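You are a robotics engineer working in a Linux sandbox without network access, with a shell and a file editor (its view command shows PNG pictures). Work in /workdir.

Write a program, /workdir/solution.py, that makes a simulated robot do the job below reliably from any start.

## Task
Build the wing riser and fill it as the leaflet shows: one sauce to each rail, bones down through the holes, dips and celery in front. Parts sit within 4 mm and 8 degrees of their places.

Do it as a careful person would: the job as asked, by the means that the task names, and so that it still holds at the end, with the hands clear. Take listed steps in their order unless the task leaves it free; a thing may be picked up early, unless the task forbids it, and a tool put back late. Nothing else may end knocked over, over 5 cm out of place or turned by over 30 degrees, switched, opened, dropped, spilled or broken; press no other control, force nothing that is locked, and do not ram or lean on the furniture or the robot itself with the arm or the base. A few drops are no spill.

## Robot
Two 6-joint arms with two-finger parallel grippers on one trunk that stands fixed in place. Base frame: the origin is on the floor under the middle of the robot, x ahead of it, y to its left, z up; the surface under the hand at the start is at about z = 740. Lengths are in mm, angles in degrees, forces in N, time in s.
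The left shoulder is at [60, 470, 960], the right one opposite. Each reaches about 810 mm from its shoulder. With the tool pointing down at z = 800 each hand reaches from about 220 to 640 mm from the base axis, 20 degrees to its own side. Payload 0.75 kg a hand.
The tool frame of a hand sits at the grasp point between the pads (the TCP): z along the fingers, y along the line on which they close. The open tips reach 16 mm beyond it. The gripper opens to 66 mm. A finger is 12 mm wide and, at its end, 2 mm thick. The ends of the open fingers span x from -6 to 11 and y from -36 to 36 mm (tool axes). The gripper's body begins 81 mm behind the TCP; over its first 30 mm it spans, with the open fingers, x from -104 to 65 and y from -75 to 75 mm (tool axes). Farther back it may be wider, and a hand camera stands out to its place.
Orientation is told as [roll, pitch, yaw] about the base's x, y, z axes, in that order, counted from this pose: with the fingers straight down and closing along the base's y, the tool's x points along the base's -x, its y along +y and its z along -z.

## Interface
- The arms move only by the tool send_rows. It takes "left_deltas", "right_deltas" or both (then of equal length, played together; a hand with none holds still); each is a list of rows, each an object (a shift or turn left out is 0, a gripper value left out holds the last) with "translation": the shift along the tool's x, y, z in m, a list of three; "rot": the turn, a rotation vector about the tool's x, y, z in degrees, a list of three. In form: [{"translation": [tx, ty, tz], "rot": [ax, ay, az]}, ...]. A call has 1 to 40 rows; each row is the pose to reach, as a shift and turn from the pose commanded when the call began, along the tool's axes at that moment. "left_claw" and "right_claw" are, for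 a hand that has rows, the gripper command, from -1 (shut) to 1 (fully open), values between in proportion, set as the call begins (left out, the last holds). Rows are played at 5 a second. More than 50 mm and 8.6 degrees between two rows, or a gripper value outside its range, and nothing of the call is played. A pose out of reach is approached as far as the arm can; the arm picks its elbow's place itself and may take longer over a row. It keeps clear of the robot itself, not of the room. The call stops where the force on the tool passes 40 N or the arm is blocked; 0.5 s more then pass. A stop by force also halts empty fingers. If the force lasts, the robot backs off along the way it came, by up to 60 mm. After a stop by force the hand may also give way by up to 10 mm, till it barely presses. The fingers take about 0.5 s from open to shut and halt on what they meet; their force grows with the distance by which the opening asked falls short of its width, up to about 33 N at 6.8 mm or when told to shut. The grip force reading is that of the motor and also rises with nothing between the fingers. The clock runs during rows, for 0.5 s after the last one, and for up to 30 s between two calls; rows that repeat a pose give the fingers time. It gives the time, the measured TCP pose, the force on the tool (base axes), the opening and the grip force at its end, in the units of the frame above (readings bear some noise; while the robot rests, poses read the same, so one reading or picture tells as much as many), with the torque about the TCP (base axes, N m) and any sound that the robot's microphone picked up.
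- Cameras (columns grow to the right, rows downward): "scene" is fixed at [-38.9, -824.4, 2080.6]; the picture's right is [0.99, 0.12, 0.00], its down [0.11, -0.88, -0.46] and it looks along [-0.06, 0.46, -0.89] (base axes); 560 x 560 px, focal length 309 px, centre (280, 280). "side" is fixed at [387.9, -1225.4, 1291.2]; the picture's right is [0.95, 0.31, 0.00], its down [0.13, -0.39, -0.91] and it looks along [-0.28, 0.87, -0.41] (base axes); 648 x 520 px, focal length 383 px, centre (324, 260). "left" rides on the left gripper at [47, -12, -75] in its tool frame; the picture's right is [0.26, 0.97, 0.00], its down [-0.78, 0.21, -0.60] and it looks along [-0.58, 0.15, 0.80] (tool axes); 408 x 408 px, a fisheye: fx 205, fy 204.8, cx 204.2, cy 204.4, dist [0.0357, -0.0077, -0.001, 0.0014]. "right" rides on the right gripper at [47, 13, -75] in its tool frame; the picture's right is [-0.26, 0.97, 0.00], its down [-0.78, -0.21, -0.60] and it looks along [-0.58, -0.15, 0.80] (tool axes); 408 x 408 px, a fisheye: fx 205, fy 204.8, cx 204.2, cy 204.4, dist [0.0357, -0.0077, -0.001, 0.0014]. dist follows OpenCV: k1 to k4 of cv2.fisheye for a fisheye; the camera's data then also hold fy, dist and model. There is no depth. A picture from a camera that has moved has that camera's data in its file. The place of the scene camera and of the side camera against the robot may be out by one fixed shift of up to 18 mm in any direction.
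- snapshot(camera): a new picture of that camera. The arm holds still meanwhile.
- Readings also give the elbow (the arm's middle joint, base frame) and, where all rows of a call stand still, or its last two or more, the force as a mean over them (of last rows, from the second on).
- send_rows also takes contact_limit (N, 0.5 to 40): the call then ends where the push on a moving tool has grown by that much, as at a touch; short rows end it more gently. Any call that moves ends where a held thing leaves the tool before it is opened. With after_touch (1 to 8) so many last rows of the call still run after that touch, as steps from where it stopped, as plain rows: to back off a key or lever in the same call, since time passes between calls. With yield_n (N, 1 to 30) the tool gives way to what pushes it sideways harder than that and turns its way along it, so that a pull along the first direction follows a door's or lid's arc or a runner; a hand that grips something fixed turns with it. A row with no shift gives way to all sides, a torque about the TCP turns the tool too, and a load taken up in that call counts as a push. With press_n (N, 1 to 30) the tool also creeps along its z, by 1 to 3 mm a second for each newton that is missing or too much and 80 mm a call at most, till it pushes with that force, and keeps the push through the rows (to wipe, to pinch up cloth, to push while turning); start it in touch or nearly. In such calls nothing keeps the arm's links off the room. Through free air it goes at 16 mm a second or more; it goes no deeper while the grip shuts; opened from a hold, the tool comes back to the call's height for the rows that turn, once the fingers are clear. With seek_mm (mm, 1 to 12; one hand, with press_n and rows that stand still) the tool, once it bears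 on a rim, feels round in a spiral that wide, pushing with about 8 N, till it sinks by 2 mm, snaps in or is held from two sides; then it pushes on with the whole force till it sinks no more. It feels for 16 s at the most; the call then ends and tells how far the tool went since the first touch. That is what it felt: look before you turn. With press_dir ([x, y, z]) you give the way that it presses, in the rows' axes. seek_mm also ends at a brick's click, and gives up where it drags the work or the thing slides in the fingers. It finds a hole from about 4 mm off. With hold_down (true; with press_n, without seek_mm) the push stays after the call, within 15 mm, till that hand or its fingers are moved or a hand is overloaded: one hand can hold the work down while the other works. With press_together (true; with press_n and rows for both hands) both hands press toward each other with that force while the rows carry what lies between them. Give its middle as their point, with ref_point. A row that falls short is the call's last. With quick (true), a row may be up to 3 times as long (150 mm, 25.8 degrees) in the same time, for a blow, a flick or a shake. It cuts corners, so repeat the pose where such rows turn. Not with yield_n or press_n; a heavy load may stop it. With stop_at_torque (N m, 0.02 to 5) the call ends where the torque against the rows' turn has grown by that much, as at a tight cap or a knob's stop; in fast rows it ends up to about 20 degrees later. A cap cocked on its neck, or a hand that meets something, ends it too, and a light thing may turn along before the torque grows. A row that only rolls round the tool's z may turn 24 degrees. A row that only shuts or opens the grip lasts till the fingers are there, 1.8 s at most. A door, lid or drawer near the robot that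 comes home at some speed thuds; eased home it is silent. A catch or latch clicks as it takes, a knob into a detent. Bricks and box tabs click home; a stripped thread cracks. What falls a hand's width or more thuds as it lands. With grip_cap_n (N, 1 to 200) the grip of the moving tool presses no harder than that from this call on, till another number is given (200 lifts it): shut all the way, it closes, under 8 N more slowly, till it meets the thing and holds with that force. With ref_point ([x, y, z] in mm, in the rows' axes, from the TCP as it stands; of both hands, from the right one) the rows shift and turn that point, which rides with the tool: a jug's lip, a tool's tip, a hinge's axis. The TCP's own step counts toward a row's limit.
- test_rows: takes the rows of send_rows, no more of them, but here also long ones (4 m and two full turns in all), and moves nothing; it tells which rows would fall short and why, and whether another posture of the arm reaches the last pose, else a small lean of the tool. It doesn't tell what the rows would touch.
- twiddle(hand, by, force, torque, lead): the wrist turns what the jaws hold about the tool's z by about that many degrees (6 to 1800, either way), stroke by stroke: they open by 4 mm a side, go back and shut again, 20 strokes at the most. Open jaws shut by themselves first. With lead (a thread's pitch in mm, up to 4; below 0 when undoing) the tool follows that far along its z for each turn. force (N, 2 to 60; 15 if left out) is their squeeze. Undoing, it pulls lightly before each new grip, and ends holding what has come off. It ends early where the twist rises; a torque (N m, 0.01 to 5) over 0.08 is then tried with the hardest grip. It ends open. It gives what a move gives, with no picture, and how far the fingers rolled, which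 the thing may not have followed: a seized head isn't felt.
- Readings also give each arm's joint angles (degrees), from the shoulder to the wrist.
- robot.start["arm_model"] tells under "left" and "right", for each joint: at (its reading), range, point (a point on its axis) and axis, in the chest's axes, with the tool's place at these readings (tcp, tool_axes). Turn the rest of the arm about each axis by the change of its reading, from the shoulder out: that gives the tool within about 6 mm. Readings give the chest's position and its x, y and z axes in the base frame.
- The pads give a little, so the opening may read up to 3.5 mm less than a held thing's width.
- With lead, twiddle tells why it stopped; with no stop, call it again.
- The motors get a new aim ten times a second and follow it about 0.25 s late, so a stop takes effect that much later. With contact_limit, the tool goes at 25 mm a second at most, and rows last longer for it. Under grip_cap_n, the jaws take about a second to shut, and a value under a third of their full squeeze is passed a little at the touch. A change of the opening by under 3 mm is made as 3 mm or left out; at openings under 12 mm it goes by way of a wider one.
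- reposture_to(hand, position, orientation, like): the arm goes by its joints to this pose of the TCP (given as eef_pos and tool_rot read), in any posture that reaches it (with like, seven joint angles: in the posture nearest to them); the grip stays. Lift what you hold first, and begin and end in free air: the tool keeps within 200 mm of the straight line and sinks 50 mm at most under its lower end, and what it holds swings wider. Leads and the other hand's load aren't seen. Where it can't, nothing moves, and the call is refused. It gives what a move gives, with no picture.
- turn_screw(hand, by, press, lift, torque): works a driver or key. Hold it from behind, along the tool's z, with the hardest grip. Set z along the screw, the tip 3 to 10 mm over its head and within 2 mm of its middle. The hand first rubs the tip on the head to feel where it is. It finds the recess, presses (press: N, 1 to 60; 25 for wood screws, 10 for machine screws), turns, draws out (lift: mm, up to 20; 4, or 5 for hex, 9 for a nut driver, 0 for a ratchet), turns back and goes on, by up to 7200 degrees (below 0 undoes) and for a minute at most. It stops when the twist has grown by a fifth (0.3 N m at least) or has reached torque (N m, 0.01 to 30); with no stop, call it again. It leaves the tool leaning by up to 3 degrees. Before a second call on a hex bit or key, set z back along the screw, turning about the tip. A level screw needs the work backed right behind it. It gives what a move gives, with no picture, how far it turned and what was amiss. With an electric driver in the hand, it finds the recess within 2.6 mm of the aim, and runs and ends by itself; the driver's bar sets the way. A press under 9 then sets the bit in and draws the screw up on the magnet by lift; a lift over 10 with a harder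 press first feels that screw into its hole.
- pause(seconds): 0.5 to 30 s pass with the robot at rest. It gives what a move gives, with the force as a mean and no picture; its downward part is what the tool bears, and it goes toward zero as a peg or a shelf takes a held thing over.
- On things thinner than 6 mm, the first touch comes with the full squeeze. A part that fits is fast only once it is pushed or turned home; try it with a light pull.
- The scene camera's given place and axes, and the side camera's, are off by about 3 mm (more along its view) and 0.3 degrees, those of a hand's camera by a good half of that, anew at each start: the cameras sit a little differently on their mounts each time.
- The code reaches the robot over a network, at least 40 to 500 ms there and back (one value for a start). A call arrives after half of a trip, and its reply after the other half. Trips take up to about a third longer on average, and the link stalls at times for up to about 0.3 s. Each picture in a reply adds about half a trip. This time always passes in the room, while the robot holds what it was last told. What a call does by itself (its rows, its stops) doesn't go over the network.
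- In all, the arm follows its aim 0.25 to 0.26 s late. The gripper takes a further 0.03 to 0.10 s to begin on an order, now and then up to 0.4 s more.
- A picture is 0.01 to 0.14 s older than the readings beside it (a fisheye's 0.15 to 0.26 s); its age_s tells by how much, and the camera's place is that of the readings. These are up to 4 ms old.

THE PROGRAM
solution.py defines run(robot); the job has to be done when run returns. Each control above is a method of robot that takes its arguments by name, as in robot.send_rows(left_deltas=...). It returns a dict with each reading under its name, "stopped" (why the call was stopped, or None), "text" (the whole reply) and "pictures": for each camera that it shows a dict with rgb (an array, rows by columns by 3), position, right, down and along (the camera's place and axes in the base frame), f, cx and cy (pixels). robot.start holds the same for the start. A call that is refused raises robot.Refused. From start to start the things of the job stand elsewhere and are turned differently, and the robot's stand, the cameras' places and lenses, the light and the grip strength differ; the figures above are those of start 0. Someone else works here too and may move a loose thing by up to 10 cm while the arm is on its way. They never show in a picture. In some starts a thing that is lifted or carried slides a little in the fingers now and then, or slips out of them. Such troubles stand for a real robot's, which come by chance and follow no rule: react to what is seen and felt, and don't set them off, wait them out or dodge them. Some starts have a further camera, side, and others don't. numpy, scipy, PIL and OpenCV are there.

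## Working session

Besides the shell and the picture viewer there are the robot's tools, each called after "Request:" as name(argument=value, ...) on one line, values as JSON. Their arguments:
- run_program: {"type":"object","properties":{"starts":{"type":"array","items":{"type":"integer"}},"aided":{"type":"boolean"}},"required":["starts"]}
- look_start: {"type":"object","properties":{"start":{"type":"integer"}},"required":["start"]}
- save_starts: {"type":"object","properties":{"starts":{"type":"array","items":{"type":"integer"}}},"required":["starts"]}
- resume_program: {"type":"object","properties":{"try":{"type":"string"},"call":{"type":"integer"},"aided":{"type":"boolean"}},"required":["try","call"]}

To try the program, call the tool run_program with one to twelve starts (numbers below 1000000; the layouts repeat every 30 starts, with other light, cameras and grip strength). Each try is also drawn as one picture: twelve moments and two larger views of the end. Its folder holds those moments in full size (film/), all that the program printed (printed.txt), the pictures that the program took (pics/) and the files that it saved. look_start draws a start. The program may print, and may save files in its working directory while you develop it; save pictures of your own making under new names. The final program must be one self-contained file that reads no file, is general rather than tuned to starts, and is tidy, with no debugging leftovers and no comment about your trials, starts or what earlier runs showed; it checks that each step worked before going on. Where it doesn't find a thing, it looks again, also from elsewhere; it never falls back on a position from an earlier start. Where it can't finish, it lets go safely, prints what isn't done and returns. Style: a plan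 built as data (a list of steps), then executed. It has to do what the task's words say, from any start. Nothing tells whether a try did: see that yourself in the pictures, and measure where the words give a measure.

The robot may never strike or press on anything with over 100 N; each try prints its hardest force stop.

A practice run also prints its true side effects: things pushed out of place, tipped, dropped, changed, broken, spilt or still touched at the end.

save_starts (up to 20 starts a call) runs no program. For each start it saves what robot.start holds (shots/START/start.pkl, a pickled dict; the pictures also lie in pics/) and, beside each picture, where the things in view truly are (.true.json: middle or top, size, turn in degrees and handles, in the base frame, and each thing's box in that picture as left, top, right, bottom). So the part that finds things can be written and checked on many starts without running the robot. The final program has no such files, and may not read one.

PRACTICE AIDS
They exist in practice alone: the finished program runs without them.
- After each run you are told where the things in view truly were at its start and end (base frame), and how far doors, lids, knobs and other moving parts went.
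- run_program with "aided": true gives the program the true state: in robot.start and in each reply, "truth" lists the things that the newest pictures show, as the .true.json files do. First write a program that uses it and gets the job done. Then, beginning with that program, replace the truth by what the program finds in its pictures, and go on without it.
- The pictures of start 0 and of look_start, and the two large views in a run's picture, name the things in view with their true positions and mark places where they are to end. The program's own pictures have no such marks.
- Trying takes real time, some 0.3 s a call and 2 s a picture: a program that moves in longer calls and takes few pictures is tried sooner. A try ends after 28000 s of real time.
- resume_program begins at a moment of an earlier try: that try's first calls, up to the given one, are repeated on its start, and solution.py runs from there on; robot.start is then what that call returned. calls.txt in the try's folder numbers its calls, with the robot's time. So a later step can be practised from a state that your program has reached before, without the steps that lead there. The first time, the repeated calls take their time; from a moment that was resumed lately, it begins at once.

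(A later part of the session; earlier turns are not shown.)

```bash
cd /workdir; cat src/i_worker.py
```

```text
# ---------------------------------------------------------------- taking and putting down

# How far a part may move unseen: in the fingers (about and along the tool's axes), then the board when it is pushed.
GRIPPED = (0.7, 2.5, 0.7, 1.5, 0.4, 1.5)
CARRIED = (0.2, 1.0, 0.2, 0.5, 0.1, 0.5)
SLID = (2, 8, 2, 5, 0.5, 5)
SLID_FLAT = (0.3, 8, 0.3, 5, 0.2, 5)
NUDGED = (0.02, 0.02, 0.25, 0.8, 0.8, 0.02)

# Where a part is to go: a function that gives its pose, and the things that carry it there.
Place = namedtuple("Place", "seat carriers")


class Doubtful(Trouble):
    """A trouble after which a part has to be looked for anew."""

    def __init__(self, message, thing):
        super().__init__(message)
        self.thing = thing


class Lost(Doubtful):
    def __init__(self, thing):
        super().__init__(f"the {thing} is not where it was", thing)


def in_tool_axes(local, sigmas):
    change = adjoint(inverse(local))
    return change @ spread_of(*sigmas) @ change.T


def miss(thing, where, seat):
    """How far a part is from its seat: sideways, upward, and in degrees."""
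    off = apply(where, thing.shape.heart) - apply(seat, thing.shape.heart)
    if KINDS[thing.kind].turns > 2:
        return np.hypot(*off[:2]), off[2], angle(where[:3, 2], seat[:3, 2])
    turns = [np.linalg.norm(rotvec((inverse(seat @ turn) @ where)[:3, :3])) for turn in symmetries(thing.kind)]
    return np.hypot(*off[:2]), off[2], min(turns)


class Worker(Cell):
    """Takes parts, passes them from hand to hand and puts them down, looking as it goes."""

    def close_on(self, hand, thing, grip, squeeze):
        """Shut the fingers on a thing that lies somewhere or that the other hand holds."""
        def tool(by):
            return backed(self.world.where(thing) @ grip.pose, by)

        self.set_fingers(hand, grip.opening)
        self.travel(hand, tool(BACK_OFF))
        if not self.look(hand, thing):
            raise Lost(thing)
        self.settle(hand, tool(BACK_OFF), 3.5, up_and_down=5)
        self.glide(hand, tool(20))
        self.look(hand, thing)
        self.settle(hand, tool(20), (grip.opening - grip.width) / 3.5, up_and_down=4)
        self.glide(hand, tool(0))
        for _ in range(3):
            self.look(hand, thing)
            self.settle(hand, tool(0), 1.6, tries=3, up_and_down=1.8)
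            if np.linalg.norm((self.world.tool(hand) - tool(0))[:3, 3]) < 3.5:
                break
        self.set_fingers(hand, 0, squeeze)
        if not is_held(grip, self.world.widths[hand]):
            thing.misses.append(grip.pose)
            self.world.loosen(thing, shaken_by(thing, 2))
            self.let_go(hand, grip)
            raise Trouble(f"the fingers miss the {thing}")

    def take(self, hand, thing, grip):
        world = self.world
        self.close_on(hand, thing, grip, KINDS[thing.kind].squeeze)
        if thing.origin is None:
            thing.origin = world.where(thing)
        local = inverse(world.tool(hand)) @ world.where(thing)
        pads = local @ grip.pose
        local = shifted(turned(local, np.cross(pads[:3, 1], Y) / RAD, pads[:3, 3]), -Y * pads[1, 3])
        world.put(thing, hand, local, in_tool_axes(local, GRIPPED))
        thing.grip = grip

    def let_go(self, hand, grip):
        self.set_fingers(hand, grip.opening)
        self.withdraw(hand, backed(self.world.tool(hand)))

    def check_hold(self, hand, *beside, watcher=None, carried=True):
        """See how the part sits in the fingers, where it may have slid or swung, most likely if carried; gives what was seen."""
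        world, thing = self.world, self.world.held(hand)
        if not world.grasps(hand):
            raise Lost(thing)
        pictures = {eye: self.picture(eye) for eye in (hand, watcher) if eye}

        def rate(local, sigmas, handicap):
            thing.local = local
            fits = [world.compare(eye, picture, thing, in_tool_axes(local, sigmas))[0] for eye, picture in pictures.items()]
            return sum(fit.seen * (fit.edges - 0.3 - handicap) * fit.inside for fit in fits), local, sigmas, max(fit.edges for fit in fits)

        before, slid = thing.local, SLID_FLAT if thing.grip.width < 12 else SLID
        options = [rate(before, CARRIED, 0), rate(before, slid, 0.07 if carried and thing.kind != "cup" else 0.2)]
        if max(option[3] for option in options) < 0.6:
            swung = [rate(turned(before, Y * swing, 8 * Z), slid, 0.2) for swing in range(-112, 113, 16)]
            options += [option for option in swung if option[3] > 0.65]
        _, thing.local, sigmas, _ = max(options, key=lambda option: option[0])
        world.loosen(thing, in_tool_axes(thing.local, sigmas))
        return [other for eye, picture in pictures.items() for other in self.look(eye, *beside, thing, picture=picture)]

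    def pick_up(self, hand, thing, grip):
        lift = lift_of(thing)
        self.rest(OTHER[hand])
        self.take(hand, thing, grip)
        self.withdraw(hand, shifted(self.world.tool(hand), Z * lift))
        self.check_hold(hand)

    def hand_over(self, giver, thing, grip, meeting_pose):
        given = thing.grip
        self.travel(giver, meeting_pose @ inverse(thing.local))
        self.check_hold(giver)
        self.take(OTHER[giver], thing, grip)
        self.let_go(giver, given)
        self.check_hold(OTHER[giver], watcher=giver)
        self.rest(giver)

    def insert(self, hand, thing, place, turn, watcher):
        """Line the held part up over its seat and lower it, stage by stage; tells whether it is seen to be in."""
        world, kind = self.world, KINDS[thing.kind]

        def readings(height):
            return self.readings_for(hand, shifted(place.seat() @ turn, Z * height) @ inverse(thing.local))

        def stray(carried=False):
            """How far the part's feet are off sideways, how high the highest is, how far it leans, and what is seen."""
            seen = self.check_hold(hand, *place.carriers, watcher=watcher, carried=carried)
            where, seat = world.where(thing), place.seat() @ turn
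            off = apply(where, kind.feet) - apply(seat, kind.feet)
            return np.hypot(off[:, 0], off[:, 1]).max(), off[:, 2].max(), angle(where[:3, 2], seat[:3, 2]), seen

        seen = stray(carried=True)[3]
        if place.carriers and not set(place.carriers) & set(seen):
            raise Lost(place.carriers[0])
        for k in range(8):
            self.run_in(hand, readings(kind.entry + 3 * (k == 0)), readings(kind.entry) - readings(kind.entry + 10))
            sideways, height, tilt, seen = stray()
            if thing in seen and sideways < kind.play * (1 + k / 12) and height < kind.entry + 6 and tilt < 2:
                break
        if thing not in seen or sideways > 3.5:
            raise Trouble(f"the {thing} can't be lined up")

        def shake(hard):
            world.moved(hand, world.joints[hand], shaken=hard)
            world.loosen(self.board, spread_of(*NUDGED))
            for other in world.things:
                if other.step:
                    world.loosen(other, shaken_by(other, 0.25 if kind.entry > 12 else 0.1))

        above = world.tool(hand)
        for aim in [*np.arange(kind.entry - 10, kind.drop + 3, -13), kind.drop - 2.5]:
            self.run_on(hand, [readings(aim)])
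            shake(aim < kind.drop)
            sideways, height, tilt, _ = stray()
            depth = max(kind.entry - 15 - aim, 0)
            if sideways > 3.5 + depth / 10 or height > max(aim + 5.5, min(kind.entry / 3, 6)) or tilt > 5 + depth / 7:
                break
        else:
            return True
        if thing.kind not in FOOD and place.carriers and sideways < 5 and tilt < 5:
            self.feel_down(hand)
            for _ in range(2):
                shake(True)
                sideways, height, tilt, _ = stray()
            if sideways < 3.5 and height < 3:
                return True
        self.withdraw(hand, shifted(above, Z * 10))
        return False

    def put_down(self, hand, thing, place, turn):
        """Bring the held part over its seat, with the other hand's camera looking on, and let go once it is in."""
        world, kind, seat = self.world, KINDS[thing.kind], place.seat()
        self.travel(hand, shifted(seat @ turn, Z * (kind.entry + 14)) @ inverse(thing.local))
        own, low = unit(seat[:3, 3] - world.camera(hand)[:3, 3]), 3 * (kind.turns > 2)
        sights = (apply(seat, kind.feet)[:, None] + AROUND + Z * (kind.entry - 2)).reshape(-1, 3)
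        watching = self.go_and_see(OTHER[hand], sights, 190, lambda ways: -3 * (ways @ own) ** 2 - low * ways[:, 2] ** 2)
        watcher = OTHER[hand] if watching else None
        if not any(self.insert(hand, thing, place, turn, watcher) for _ in range(4)):
            raise Trouble(f"the {thing} doesn't go into its place")
        self.set_fingers(hand, thing.grip.opening)
        settled = place.seat() @ min(symmetries(thing.kind), key=lambda other: np.abs(other - turn)[:3, :3].sum())
        carrier = self.board if place.carriers else None
        world.put(thing, carrier, inverse(world.where(carrier)) @ settled, shaken_by(thing, 1.3))
        self.withdraw(hand, backed(world.tool(hand)))
        seen = [other for eye in (hand, watcher) if eye for other in self.look(eye, *place.carriers, thing)]
        self.rest(OTHER[hand])
        if thing not in seen:
            raise Lost(thing)
```

```bash
cd /workdir; cat src/d_world.py src/e_kinds.py
```

```text
# ---------------------------------------------------------------- the filter

# An arm's errors: joint offsets, sag under its weight, the camera's mount, the stand, and play in the joints.
OFFSET, SAG, MOUNT, STAND, PLAY = slice(0, 6), slice(6, 10), slice(10, 16), slice(16, 22), slice(22, 28)
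ARM_SPREAD = np.r_[1.0, 1.0, 1.0, 3.5, 3.5, 3.5, [1.2] * 4, [0.2] * 3, 1.3, 1.3, 2.5, 0.4, 0.4, 0.1, [2.5] * 3,
                   0.07, 0.09, 0.11, 0.25, 0.2, 0.2]
PICTURE_FLOOR = np.diag([0.08] * 6) ** 2
MISFIT = 27


def spread_of(*sigmas):
    return np.diag(np.square(sigmas, dtype=float))


def level_spread(where, sigmas):
    """A spread given about and along the room's axes, in the frame of a thing at this pose."""
    change = adjoint(pose(turn=where[:3, :3].T))
    return change @ spread_of(*sigmas) @ change.T


def shaken_by(thing, distance):
    """The spread of a thing whose every end may have moved by about this much."""
    return spread_of(*[distance / thing.shape.radius / RAD] * 3, *[distance] * 3)


class Thing:
    """A part, with its pose in the frame of its parent: the room (None), a hand, or another part."""

    def __init__(self, kind, shape, states, colour=None):
        self.kind, self.shape, self.states, self.colour = kind, shape, states, colour
        self.parent, self.local = None, np.eye(4)
        self.step, self.views, self.grip, self.found, self.origin = None, 0, None, None, None
        self.misses, self.hunches = [], []

    def __str__(self):
        return f"{self.colour} {self.kind}" if self.colour else self.kind


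class World:
    """An extended Kalman filter over the errors of both arms and the poses of the parts."""

    def __init__(self, mounts, joints):
        self.mounts, self.joints = mounts, dict(joints)
        self.errors = {hand: np.zeros(len(ARM_SPREAD)) for hand in SIDE}
        self.states = {hand: np.arange(len(ARM_SPREAD)) + k * len(ARM_SPREAD) for k, hand in enumerate(SIDE)}
        self.covariance = spread_of(*ARM_SPREAD, *ARM_SPREAD)
        self.things, self.widths = [], dict.fromkeys(SIDE, OPEN)

    # ------------------------------------------------------------ arms

    @staticmethod
    def bending(hand, q):
        """How far each unit of sag turns each joint."""
        tool, axes, points = forward(hand, q)
        masses = [(apply(tool, -110 * Z), 1.0, 4), (points[3], 0.5, 2), (points[2], 1.0, 1)]
        table = np.zeros((6, 4))
        for joint, scale in zip(range(1, 5), (1000, 400, 90, 90)):
            moment = sum(mass * (at - points[joint]) for at, mass, last in masses if joint <= last)
            table[joint, joint - 1] = (moment[1] * -axes[joint, 0] + moment[0] * axes[joint, 1]) / scale
        return table

    def stand(self, hand):
        root = pose(shoulder(hand))
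        return root @ small_pose(self.errors[hand][STAND]) @ inverse(root)

    def joint_error(self, hand, q):
        e = self.errors[hand]
        return e[OFFSET] + e[PLAY] + self.bending(hand, q) @ e[SAG]

    def tool(self, hand, q=None):
        """Where the tool truly is at these joint readings."""
        q = self.joints[hand] if q is None else q
        return self.stand(hand) @ forward(hand, q + self.joint_error(hand, q))[0]

    def readings_for(self, hand, tool):
        """The joint readings at which the tool truly is at this pose; NaN out of reach."""
        true = solve(hand, inverse(self.stand(hand)) @ tool)
        if np.isnan(true).any():
            return true
        return true - self.joint_error(hand, true - self.joint_error(hand, true))

    def mount(self, hand):
        return self.mounts[hand] @ small_pose(self.errors[hand][MOUNT])

    def camera(self, hand):
        return self.tool(hand) @ self.mount(hand)

    def moved(self, hand, q, shaken=False):
        """Take new joint readings; the play is drawn anew as far as the joints have turned."""
        kept = np.exp(-np.abs(q - self.joints[hand]).sum() / 25 - 2 * shaken) * 0.97
        play = self.states[hand][PLAY]
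        self.errors[hand][PLAY] *= kept
        self.covariance[play] *= kept
        self.covariance[:, play] *= kept
        self.covariance[play, play] += (1 - kept ** 2) * ARM_SPREAD[PLAY] ** 2
        self.joints[hand] = q

    # ------------------------------------------------------------ poses and their slopes

    def where(self, node):
        if node is None:
            return np.eye(4)
        return self.tool(node) if node in SIDE else self.where(node.parent) @ node.local

    def slope(self, node):
        """How the node's pose, as a twist in the base frame, changes with the filter's states."""
        if node is None:
            return np.zeros((6, len(self.covariance)))
        if node not in SIDE:
            slope = self.slope(node.parent)
            slope[:, node.states] = adjoint(self.where(node))
            return slope
        q, states, slope = self.joints[node], self.states[node], self.slope(None)
        _, axes, points = forward(node, q + self.joint_error(node, q))
        joints = np.vstack([axes.T, np.cross(points, axes).T * RAD])
        slope[:, states[OFFSET]] = slope[:, states[PLAY]] = joints
        slope[:, states[SAG]] = joints @ self.bending(node, q)
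        slope[:, states[STAND]] = adjoint(pose(shoulder(node)))
        return slope

    def camera_slope(self, hand):
        slope = self.slope(hand)
        slope[:, self.states[hand][MOUNT]] = adjoint(self.camera(hand))
        return slope

    def doubt(self, node, against, at):
        """The covariance of the node's pose against another's, as a twist in the frame `at`."""
        slope = adjoint(inverse(at)) @ (self.slope(node) - self.slope(against))
        return slope @ self.covariance @ slope.T

    # ------------------------------------------------------------ things

    def create(self, kind, shape, colour=None):
        """A thing that has its states in the filter, but is not among the things found yet."""
        count = len(self.covariance)
        self.covariance = np.pad(self.covariance, (0, 6))
        return Thing(kind, shape, np.arange(count, count + 6), colour)

    def put(self, thing, parent, local, spread):
        """Forget what was known of the thing, and start from this pose."""
        thing.parent, thing.local = parent, local
        self.covariance[thing.states] = self.covariance[:, thing.states] = 0
        self.loosen(thing, spread)

    def loosen(self, thing, spread):
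        self.covariance[np.ix_(thing.states, thing.states)] += spread

    def attach(self, thing, parent):
        """Let the thing ride on another parent from where it is."""
        where = self.where(thing)
        change = np.eye(len(self.covariance))
        change[thing.states] = adjoint(inverse(where)) @ (self.slope(thing) - self.slope(parent))
        self.covariance = change @ self.covariance @ change.T
        thing.parent, thing.local = parent, inverse(self.where(parent)) @ where

    def forearm(self, hand, q=None):
        _, axes, points = forward(hand, self.joints[hand] if q is None else q)
        return frame(SIDE[hand] * axes[3], axes[1], points[3])

    def bodies(self, hand, without=()):
        """The shapes and poses of all that is about a hand, with the other arm."""
        other = OTHER[hand]
        return ([(thing.shape, self.where(thing)) for thing in self.things if thing not in without]
                + [(hand_shape(round(self.widths[other])), self.tool(other)), (FOREARM_SHAPE, self.forearm(other))])

    def held(self, hand):
        return next((thing for thing in self.things if thing.parent == hand), None)

    def grasps(self, hand):
        return is_held(self.held(hand).grip, self.widths[hand])

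    # ------------------------------------------------------------ measurements

    def correct(self, slope, information, pull, shrink=True):
        """Take in a measurement of slope @ states, given in information form."""
        shared = self.covariance @ slope.T
        gain = shared @ np.linalg.inv(np.eye(len(pull)) + information @ slope @ shared)
        step = gain @ pull
        for hand in SIDE:
            self.errors[hand] += step[self.states[hand]]
        for thing in self.things:
            thing.local = thing.local @ small_pose(step[thing.states])
        if shrink:
            self.covariance -= gain @ information @ shared.T
            self.covariance = (self.covariance + self.covariance.T) / 2

    def compare(self, hand, picture, thing, extra=0.0):
        """Match the thing to the picture without taking the result in."""
        camera, where = self.camera(hand), self.where(thing)
        slope = adjoint(inverse(where)) @ (self.slope(thing) - self.camera_slope(hand))
        spread = slope @ self.covariance @ slope.T + PICTURE_FLOOR + extra
        others = [(shape, inverse(camera) @ at) for shape, at in self.bodies(hand, [thing])]
        return match(picture, thing.shape, inverse(camera) @ where, others, spread), slope, spread

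    def observe(self, hand, picture, thing, edges=0.45, inside=0.55):
        """Match the thing to the picture and take the result in, if it fits; gives the match and whether it did."""
        for again in (True, True, False):
            found, slope, spread = self.compare(hand, picture, thing)
            if found.seen < 12 or found.edges < edges or found.inside < inside or found.misfit > MISFIT:
                return found, False
            pull = (found.information + np.linalg.inv(spread)) @ found.twist
            damping = np.linalg.inv(np.eye(6) + found.information @ PICTURE_FLOOR)
            far = again and (np.abs(found.twist[:3]).max() > 3 or np.abs(found.twist[3:]).max() > 12)
            self.correct(slope, damping @ found.information, damping @ pull, shrink=not far)
            if not far:
                return found, True


# ---------------------------------------------------------------- how each kind of part is handled

Grip = namedtuple("Grip", "pose width opening cost")


def grips(point, closing, width, gap, leans, cost=0.0, touch=(0, 0, 6), lean_cost=0.3):
    """Grips that close along one line and lean about it; `touch` is where the point lies in the tool's frame."""
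    down = unit(np.cross(closing, np.cross(closing, Z)))
    for lean, flip in itertools.product(leans, (1, -1)):
        tool = frame(rot(closing * lean) @ down, flip * closing, point) @ pose(-np.array(touch))
        yield Grip(tool, width, min(width + 2 * gap, OPEN), cost + lean_cost * (lean / 60) ** 2)


def pan_grips():
    for touch, extra in ((13.5 * Z, 0), (15.5 * Z, 0.8)):
        for along in (-30, -15, 0, 15, 30):
            yield from grips((-62.5, along, 8), X, 3, 8, range(-60, 61, 10), cost=extra + (along / 40) ** 2, touch=touch)
        yield from grips((0, -82.5, 8), Y, 3, 8, range(-60, 61, 10), cost=extra + 1, touch=touch)


def side_grips():
    """By its faces, or across its top step if it lies flat."""
    spots = [(x, STEP_TOPS[int((x + 69) // STEP_RUN)] - 20) for x in (-54, -36, -10, 10, 36, 54)]
    for x, z in spots + [(-50, 25), (50, 30), (50, 55)]:
        yield from grips((x, 0, z), Y, 9, 8, range(-180, 180, 12), cost=((x - 8) / 90) ** 2, lean_cost=0.05)
    for leans in (range(50, 131, 10), range(-130, -49, 10)):
        yield from grips((STEP_RUN, 0, 92), X, STEP_RUN, 5, leans, cost=4, touch=(3.5, 0, 13.5), lean_cost=0)


def rail_grips():
    """By its edges, more lightly if it lies on a flat top, or aslant from a lower edge to an upper one, which reaches farther."""
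    for y in range(-75, 76, 15):
        yield from grips((0, y, 5), X, 36, 5, range(-72, 73, 6), cost=(y / 80) ** 2, touch=8 * Z)
    for y in range(-60, 61, 30):
        yield from grips((0, y, 5), X, 36, 5, range(-40, 41, 10), cost=1.5 + (y / 80) ** 2, touch=(3.5, 0, 13.5))
    for y, (slant, extra) in itertools.product(range(-45, 46, 15), ((15, 1), (21, 2.5))):
        yield from grips((0, y, 5), rot(Y * slant) @ X, 37.3, 4.5, range(-48, 49, 6), cost=extra + (y / 80) ** 2, touch=(3.5, 0, 12))


def lollipop_grips():
    """By the meat: the bone is so thin that the first touch could pass the cap on the force."""
    yield from grips((0, 0, 0), Y, 2 * MEAT_RADIUS, 6, range(30, 131, 6), lean_cost=0)


def cup_grips():
    yield from grips((0, 0, 24), Y, 48.8, 6, range(0, 71, 7), touch=4 * Z, lean_cost=1.5)


def celery_grips():
    """By its sides, more lightly if it lies in a pocket."""
    for x in (-25, -18, -9, 0, 9, 18, 25):
        yield from grips((x, 0, 7), Y, 18, 5, range(-96, 97, 4), cost=(x / 35) ** 2, touch=12 * Z)
    for x in (-18, 0, 18):
        yield from grips((x, 0, 8), Y, 18, 5, range(-40, 41, 10), cost=3 + (x / 35) ** 2, touch=(3.5, 0, 15))


# turns: how many turns about z leave it the same; squeeze: grip force; lift: how far it rises to come free;
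# feet: its points that enter its place first; entry: how far over its place it is lined up; play: how closely;
# drop: how far over its place it is let go; tilts: turns from which it settles there by itself.
Kind = namedtuple("Kind", "shape grips turns squeeze lift feet entry play drop tilts", defaults=[0, ()])
KINDS = {
    "pan": Kind(pan_shape, list(pan_grips()), 2, 40, 30, [(x, y, 0) for x, y in rectangle(60, 80)], 10, 1.1),
    "side": Kind(side_shape, list(side_grips()), 1, 40, 25, [(x, 0, 0) for x in (-66, -25, 25, 66)], GROOVE_DEPTH + 4, 0.7),
    "rail": Kind(rail_shape, list(rail_grips()), 2, 40, 25, [(0, y, 0) for y in (-98, -50, 50, 98)], PEG_HEIGHT + 4, 1.2,
                 tilts=[Y * a for a in (-6, -3, 3, 6)]),
    "lollipop": Kind(lollipop_shape, list(lollipop_grips()), 36, 4.5, 35, [(0, 0, -BONE_END)], BONE_END - MEAT_SEAT + 5, 1.3),
    "cup": Kind(cup_shape, list(cup_grips()), 36, 10, 25, [(x, y, 0) for x, y in rectangle(15, 15)], POCKET_DEPTH + 5, 1.1),
    "celery": Kind(celery_shape, list(celery_grips()), 2, 6, 25, [(x, 0, 0) for x in (-30, 30)], POCKET_DEPTH + 6, 1.3,
                   drop=POCKET_DEPTH, tilts=[X * a for a in (-18, -12, -6, 6, 12, 18)]),
}
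FOOD = ("lollipop", "cup", "celery")


def symmetries(kind):
    count = KINDS[kind].turns
    return np.array([pose(turn=Z * 360 * k / count) for k in range(count)])


def is_held(grip, opening):
    """Whether the fingers stand as far apart as they do with the part between them."""
    return max(grip.width - 6.5, 0.7) < opening < grip.width + 4.5


def lift_of(thing):
    """How far a part has to rise to come free: of the tray, or of the board if it has been put there."""
    kind = KINDS[thing.kind]
    return kind.lift if thing.origin is None else max(kind.lift, kind.entry + 5)


def held_grip(thing):
    return thing.grip._replace(pose=inverse(thing.local), cost=0)
```

```bash
cd /workdir; cat src/j_finder.py
```

```text
# ---------------------------------------------------------------- finding the parts

# How each kind lies at the start, and how closely: tilts and turn, then shifts.
LYING = {
    "board": (pose(Z * (TABLE + BOARD_THICKNESS)), (0.03, 0.03, 6, 25, 25, 0.2)),
    "pan": (pose(Z * TRAY), (0.3, 0.3, 2.5, 4, 4, 1)),
    "side": (pose(Z * TRAY), (0.7, 0.7, 3, 5, 5, 1)),
    "rail": (pose(Z * (TRAY + 8)), (0.3, 0.3, 2, 4, 4, 1)),
    "lollipop": (pose(Z * (TRAY + MEAT_RADIUS), Y * 85), (0.1, 2, 6, 4, 4, 1)),
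    "cup": (pose(Z * TRAY), (0.2, 0.2, 0.1, 4, 4, 1)),
    "celery": (pose(Z * TRAY), (2, 0.5, 6, 4, 4, 1)),
}
# How a part may lie on any flat top after a fall or a move.
RESTING = {"side": [pose(), pose(Z * 4.5, X * 90), pose(Z * 4.5, X * -90)], "lollipop": [pose(Z * MEAT_RADIUS, Y * 101)]}
FLAT, ASTRAY = (0.7, 0.7, 4, 5, 5, 1.5), (7, 7, 5, 6, 6, 7)
PARTS = ([("pan", None)] + [("rail", None)] * 3 + [("side", None)] * 2 + [("cup", colour) for colour in ("red", "green", "pale")]
         + [("lollipop", colour) for colour in ("yellow", "brown", "red")] * 3 + [("celery", None)] * 2)
TALLEST = 125.0
BETWEEN_VIEWS = spread_of(0.8, 0.8, 0.8, 2.5, 2.5, 2.5)
View = namedtuple("View", "hand joints picture camera top")


@functools.lru_cache(None)
def shape_of(kind, colour=None):
    return board_shape() if kind == "board" else KINDS[kind].shape(*[colour] * bool(colour))


class TopView:
    """A picture's cues, thrown onto the plane of the trays."""
    STEP, HALF = 1.5, 330

    def __init__(self, picture, camera, middle):
        self.eye, self.corner = camera[:3, 3], middle[:2] - self.HALF
        line = np.arange(0, 2 * self.HALF, self.STEP)
        grid = np.dstack([*np.meshgrid(line + self.corner[0], line + self.corner[1]), np.full((len(line),) * 2, TRAY)])
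        pixels = picture.project(apply(inverse(camera), grid))
        clear = lookup(picture.clear, pixels) > 0.99
        clear[[0, -1]] = clear[:, [0, -1]] = False
        self.cues = np.where(clear, [cv2.GaussianBlur(lookup(cue, pixels), (0, 0), 0.8) for cue in picture.cues], np.nan)

    def read(self, cue, points, shifts):
        """The cues at these points under each of these level shifts; NaN where the picture doesn't show them."""
        scale = (self.eye[2] - TRAY) / np.maximum(self.eye[2] - points[:, 2], 20) / self.STEP
        cells = [np.clip(((points[:, k] - self.eye[k] + shifts[:, k, None]) * scale + (self.eye[k] - self.corner[k]) / self.STEP
                          + 0.5).astype(np.int32), 0, self.cues.shape[1] - 1) for k in (1, 0)]
        return self.cues[cue, cells[0], cells[1]]

    def contrast(self, shape, where, shifts, slack):
        """How well the shape's outline parts its colours from the rest, under each of these shifts."""
        index, outward = shape.outline(apply(inverse(where), self.eye))
        scores = []
        for cue in np.unique(shape.cue[index]):
            if CUES[cue] != "any" and (CUES[cue] != "light" or shape.rim.all()):
                own = np.flatnonzero(shape.cue[index] == cue)
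                own = own[::len(own) // 36 + 1]
                inner, outer = (self.read(cue, apply(where, shape.points[index[own]] + way * outward[own]), shifts)
                                for way in (-slack, slack))
                step = np.clip(inner - outer, -0.5, 1)
                scores.append(np.nansum(step, 1) / np.maximum(np.isfinite(step).sum(1), 0.75 * len(own)))
        return np.min(scores, 0) if scores else np.zeros(len(shifts))

    def proposals(self, thing, lying, slack=3.0, reach=160):
        """Poses at which a thing may lie like this, the likeliest first."""
        shape, found = thing.shape, []
        turns = KINDS[thing.kind].turns if thing.kind in ("pan", "rail", "celery", "cup") else 1
        yaws = np.arange(0, 360 / turns, 1.8 * slack / shape.radius / RAD)
        main, heart = np.bincount(shape.cue[shape.cue != CUES.index("any")]).argmax(), apply(lying, shape.heart)
        line = np.arange(-40, 40, 1.3 * slack)
        near = np.dstack(np.meshgrid(line, line)).reshape(-1, 2)
        for tile in itertools.product(np.arange(-reach, reach + 1, 80), repeat=2):
            spot = np.r_[self.corner + self.HALF + tile, 0]
            shifts = near[(self.read(main, spot + heart + AROUND, near) > 0.5).sum(1) >= 2]
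            for yaw in yaws if len(shifts) else ():
                where = pose(spot, Z * yaw) @ lying
                scores = self.contrast(shape, where, shifts, slack)
                found += [(scores[k], shifted(where, np.r_[shifts[k], 0])) for k in np.argsort(-scores)[:12] if scores[k] > 0.3]
        kept = []
        for _, where in sorted(found, key=lambda entry: -entry[0]):
            if all(np.linalg.norm(where[:3, 3] - other[:3, 3]) > 7 * slack or where[:3, 0] @ other[:3, 0] < -0.85 and turns == 1
                   for other in kept):
                kept.append(where)
                yield where


class Finder(Worker):
    """Finds the board and the parts, and finds again what has gone from its place."""

    def __init__(self, robot):
        super().__init__(robot)
        self.board = self.world.create("board", shape_of("board"))
        self.missing = [self.world.create(kind, shape_of(kind, colour), colour) for kind, colour in PARTS]

    def survey(self, hand, spot, swing, distance=280.0):
        """Take a picture of a spot from above, leaning away from the shoulder and swung round by so much."""
        way = unit(0.55 * heading(bearing(spot - shoulder(hand)) + swing) - Z)
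        self.floor = TABLE + TALLEST
        try:
            return self.go_and_see(hand, spot, distance, lambda ways: 6 * ways @ way) and self.picture(hand)
        finally:
            self.floor = TABLE

    def suppose(self, thing, where, sigmas):
        """Start the thing off at a pose found in a picture."""
        self.world.put(thing, None, where, level_spread(where, sigmas))

    def spot_board(self, hand, picture, spot):
        """Look for the board's outline, then for the turn at which its grooves and pockets fit."""
        world, fits, (lying, sigmas) = self.world, [], LYING["board"]
        for where in itertools.islice(TopView(picture, world.camera(hand), spot).proposals(self.board, lying, slack=10), 1):
            for quarter in range(4):
                self.suppose(self.board, where @ pose(turn=Z * 90 * quarter), sigmas)
                fit = world.compare(hand, picture, self.board)[0]
                fits.append((fit.edges * fit.seen, fit.edges, self.board.local))
        fits.sort(key=lambda fit: -fit[0])
        if fits and fits[0][0] > max(150, 1.25 * fits[1][0]) and fits[0][1] > 0.66:
            self.suppose(self.board, fits[0][2], sigmas)
            world.things.append(self.board)

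    def find_board(self, hands, first_spot=(520, 20)):
        """Find the board, and calibrate the arms by looking at it from several sides."""
        world = self.world
        for hand in hands:
            spots, good = itertools.cycle([first_spot, (500, 130), (500, -100), (430, 20), (620, 20)]), 0
            for swing in (0, -70, 70, -30, 30, 0, -90, 90, -50, 50):
                known = self.board in world.things
                spot = world.where(self.board)[:3, 3] - Y * SIDE[hand] * 30 + 5 * Z if known else np.r_[next(spots), TABLE]
                picture = self.survey(hand, spot, swing, 240 if good else 300)
                if picture and not known:
                    self.spot_board(hand, picture, spot)
                good += bool(picture) and self.board in world.things and world.observe(hand, picture, self.board, edges=0.62)[1]
                if good == 4:
                    break
            self.rest(hand)
            if good < 2:
                raise Trouble(f"the {hand} camera doesn't find the board")
        self.board.views = 3

    def overlaps(self, shape, where):
        """Whether a part here would take up another's room; on the board and in the pan it may lie."""
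        cloud = apply(where, shape.cloud)
        return any((other.shape.distance(apply(inverse(self.world.where(other)), cloud))
                    < (-5 if other.kind in ("board", "pan") else 1)).mean() > 0.12 for other in self.world.things)

    def view(self, hand, picture, spot):
        """Check the known things against a picture, and keep it for the search."""
        world = self.world
        for thing in sorted(world.things, key=lambda thing: -thing.views):
            if np.linalg.norm(world.where(thing)[:3, 3] - world.camera(hand)[:3, 3]) < 420:
                fit, good = world.observe(hand, picture, thing, edges=0.55, inside=0.65)
                good = good or self.catch_up(hand, picture, thing)
                thing.views = min(thing.views + 1, 3) if good else thing.views - (fit.seen > 25)
        return View(hand, world.joints[hand], picture, world.camera(hand), TopView(picture, world.camera(hand), spot))

    def fit(self, view, thing, where, spread):
        back = inverse(view.camera)
        return match(view.picture, thing.shape, back @ where, [(s, back @ at) for s, at in self.world.bodies(view.hand)], spread)

    def support(self, views, thing, where):
        """How many edge samples speak for this pose in all the pictures, less those against; 0 if it doesn't convince."""
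        fits = [fit for view in views for fit in [self.fit(view, thing, where, BETWEEN_VIEWS)] if fit.seen > 15]
        seen, edges, inside = np.reshape([(fit.seen, fit.edges, fit.inside) for fit in fits], (-1, 3)).T
        if ((edges > 0.65) & (inside > 0.7)).sum() < 2 or seen @ edges < 0.6 * seen.sum() or seen @ inside < 0.7 * seen.sum():
            return 0
        return seen @ (edges - 0.3 - 2 * (1 - inside))

    def fuse(self, views, thing, where, sigmas):
        """The pose near this one that suits the pictures best, taking them in turn; None if the first doesn't show it."""
        spread = level_spread(where, sigmas)
        for view in views:
            fit = self.fit(view, thing, where, spread + BETWEEN_VIEWS / 4)
            if fit.seen > 20 and fit.edges > 0.55 and fit.inside > 0.7:
                damping = np.linalg.inv(np.eye(6) + fit.information @ BETWEEN_VIEWS / 4)
                pull = (fit.information + np.linalg.inv(spread + BETWEEN_VIEWS / 4)) @ fit.twist
                spread = np.linalg.inv(np.linalg.inv(spread) + damping @ fit.information)
                where = where @ small_pose(spread @ damping @ pull)
            elif view is views[0]:
                return None
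        return where

    def ways_to_lie(self, thing):
        """How a part that has left its tray may lie: on the counter, on the board or on the riser."""
        tops = [TABLE + 2, TABLE + BOARD_THICKNESS]
        if thing.kind in ("rail", "lollipop") and any(other.step and other.kind == "side" for other in self.world.things):
            tops += [tops[1] + top - GROOVE_DEPTH + RAIL_THICKNESS for top in STEP_TOPS]
        return [(shifted(rest, Z * top), [FLAT, ASTRAY]) for top in tops for rest in RESTING.get(thing.kind, [pose()])]

    def guesses(self, views, wanted, astray):
        """Lists of poses, each with its sigmas, at which parts of one sort seem to be; the likelier list comes first."""
        thing = wanted[0]
        turns = [views[k:] + views[:k] for k in range(len(views))]
        yield [(self.fuse(order, thing, where, sigmas), sigmas) for each in wanted for where in each.hunches
               for sigmas in (FLAT, ASTRAY) for order in turns]
        lying, sigmas = LYING[thing.kind]
        for lying, choice in [(lying, [sigmas])] + self.ways_to_lie(thing) * astray:
            yield [(self.fuse(order if ASTRAY in choice else order[:1], thing, where, sigmas), sigmas) for order in turns
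                   for where in itertools.islice((where for where in itertools.islice(order[0].top.proposals(thing, lying), 12)
                                                  if not self.overlaps(thing.shape, where)), 4) for sigmas in choice]

    def search(self, views, astray):
        """Give up the loose things that the pictures contradict, and look in them for the missing ones."""
        world, new = self.world, []
        for thing in [thing for thing in world.things if thing.views <= 0 and not thing.step and thing is not self.board]:
            self.forget(thing)
        for sort in dict.fromkeys((thing.kind, thing.colour) for thing in self.missing):
            wanted = [thing for thing in self.missing if (thing.kind, thing.colour) == sort]
            for guesses in self.guesses(views, wanted, astray):
                guesses = [guess for guess in guesses if guess[0] is not None]
                while wanted and guesses:
                    scores = [self.support(views, wanted[0], where) for where, _ in guesses]
                    if max(scores) <= 0:
                        break
                    new.append(wanted.pop())
                    self.suppose(new[-1], *guesses[np.argmax(scores)])
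                    self.missing.remove(new[-1])
                    world.things.append(new[-1])
                    guesses = [guess for guess in guesses if not self.overlaps(new[-1].shape, guess[0])]
                if not wanted:
                    break
        for view in views:
            now = world.joints[view.hand]
            world.moved(view.hand, view.joints)
            for thing in new:
                thing.views += world.observe(view.hand, view.picture, thing, edges=0.6, inside=0.7)[1]
            world.moved(view.hand, now)

    def forget(self, thing, *hunches):
        """Count a part as missing, with poses at which it is worth looking for it first."""
        thing.hunches = [self.world.where(thing), *hunches]
        thing.parent, thing.step, thing.found, thing.views = None, None, None, 0
        self.world.things.remove(thing)
        self.missing.append(thing)

    def look_over(self, hand, spots, swings, astray):
        pictures = ((self.survey(hand, spot, swing), spot) for spot, swing in zip(spots, swings))
        self.search([self.view(hand, picture, spot) for picture, spot in pictures if picture], astray)
        self.rest(hand)

    def find_parts(self, hands, astray=False):
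        """Look over the counter on both sides of the board till every part has been seen twice."""
        world, middle = self.world, self.world.where(self.board)[1, 3]
        trays = [(430, 250), (600, 250), (600, 400), (430, 400), (500, 320)]
        rounds = [((0, 30, -30, 0, 60), trays), ((-50, -40, 40, 60, -70), trays),
                  ((0, 40, -40, 0, 70), [(400, 90), (620, 110), (660, 0), (400, 0), (500, 40)]),
                  ((0, 0, 30, -30, 0), [(680, 200), (680, 380), (600, 540), (430, 540), (520, 480)]), ((70, 60, 0, -50, 0), trays)]
        for k, (swings, spots) in enumerate(rounds):
            for hand in hands:
                self.look_over(hand, [np.array([x, middle - SIDE[hand] * y, TRAY + 10]) for x, y in spots], swings, astray or k > 0)
                if not self.missing and all(thing.views > 1 for thing in world.things if not thing.step):
                    return

    def find_trays(self):
        """Place the trays by the parts that lie on them."""
        self.fixtures = []
        for thing in self.world.things:
            thing.found = self.world.where(thing)
        for kind, axis in (("rail", 0), ("lollipop", 2)):
            poses = np.array([self.world.where(thing) for thing in self.world.things if thing.kind == kind])
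            if len(poses):
                yaw = np.median([bearing(way * np.sign(way[0])) for way in poses[:, :3, axis]])
                middle = pose([*np.median(poses[:, :2, 3], axis=0), TABLE], Z * yaw)
                self.fixtures += [(shape, middle @ at) for shape, at in FIXTURES[kind]]

    def free_hands(self, spot):
        """The empty hands, brought to rest; the one nearer to the spot comes first."""
        hands = sorted((hand for hand in SIDE if not self.world.held(hand)), key=lambda hand: np.linalg.norm(shoulder(hand) - spot))
        for hand in hands:
            self.rest(hand)
        return hands

    def find_board_again(self):
        spot = self.world.where(self.board)[:3, 3]
        hands = self.free_hands(spot)
        self.world.things.remove(self.board)
        try:
            self.find_board(hands[:1], spot[:2])
        finally:
            if self.board not in self.world.things:
                self.world.things.append(self.board)

    def find_again(self, thing):
        """Search about the place from which a part has gone, then the whole counter."""
        world, spot = self.world, np.r_[thing.hunches[0][:2, 3], TRAY + 10]
        hands = self.free_hands(spot)
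        for other in world.things:
            if np.linalg.norm(world.where(other)[:3, 3] - spot) < 200:
                other.views = 1
        for hand, swings in zip(hands * 2, [(0, -50, 50, 25), (-25, 80, -80, 0)]):
            self.look_over(hand, [spot + 40 * heading(90 * k + swings[0]) for k in range(4)], swings, astray=True)
            if not self.missing:
                return
        self.find_parts(hands, astray=True)
```

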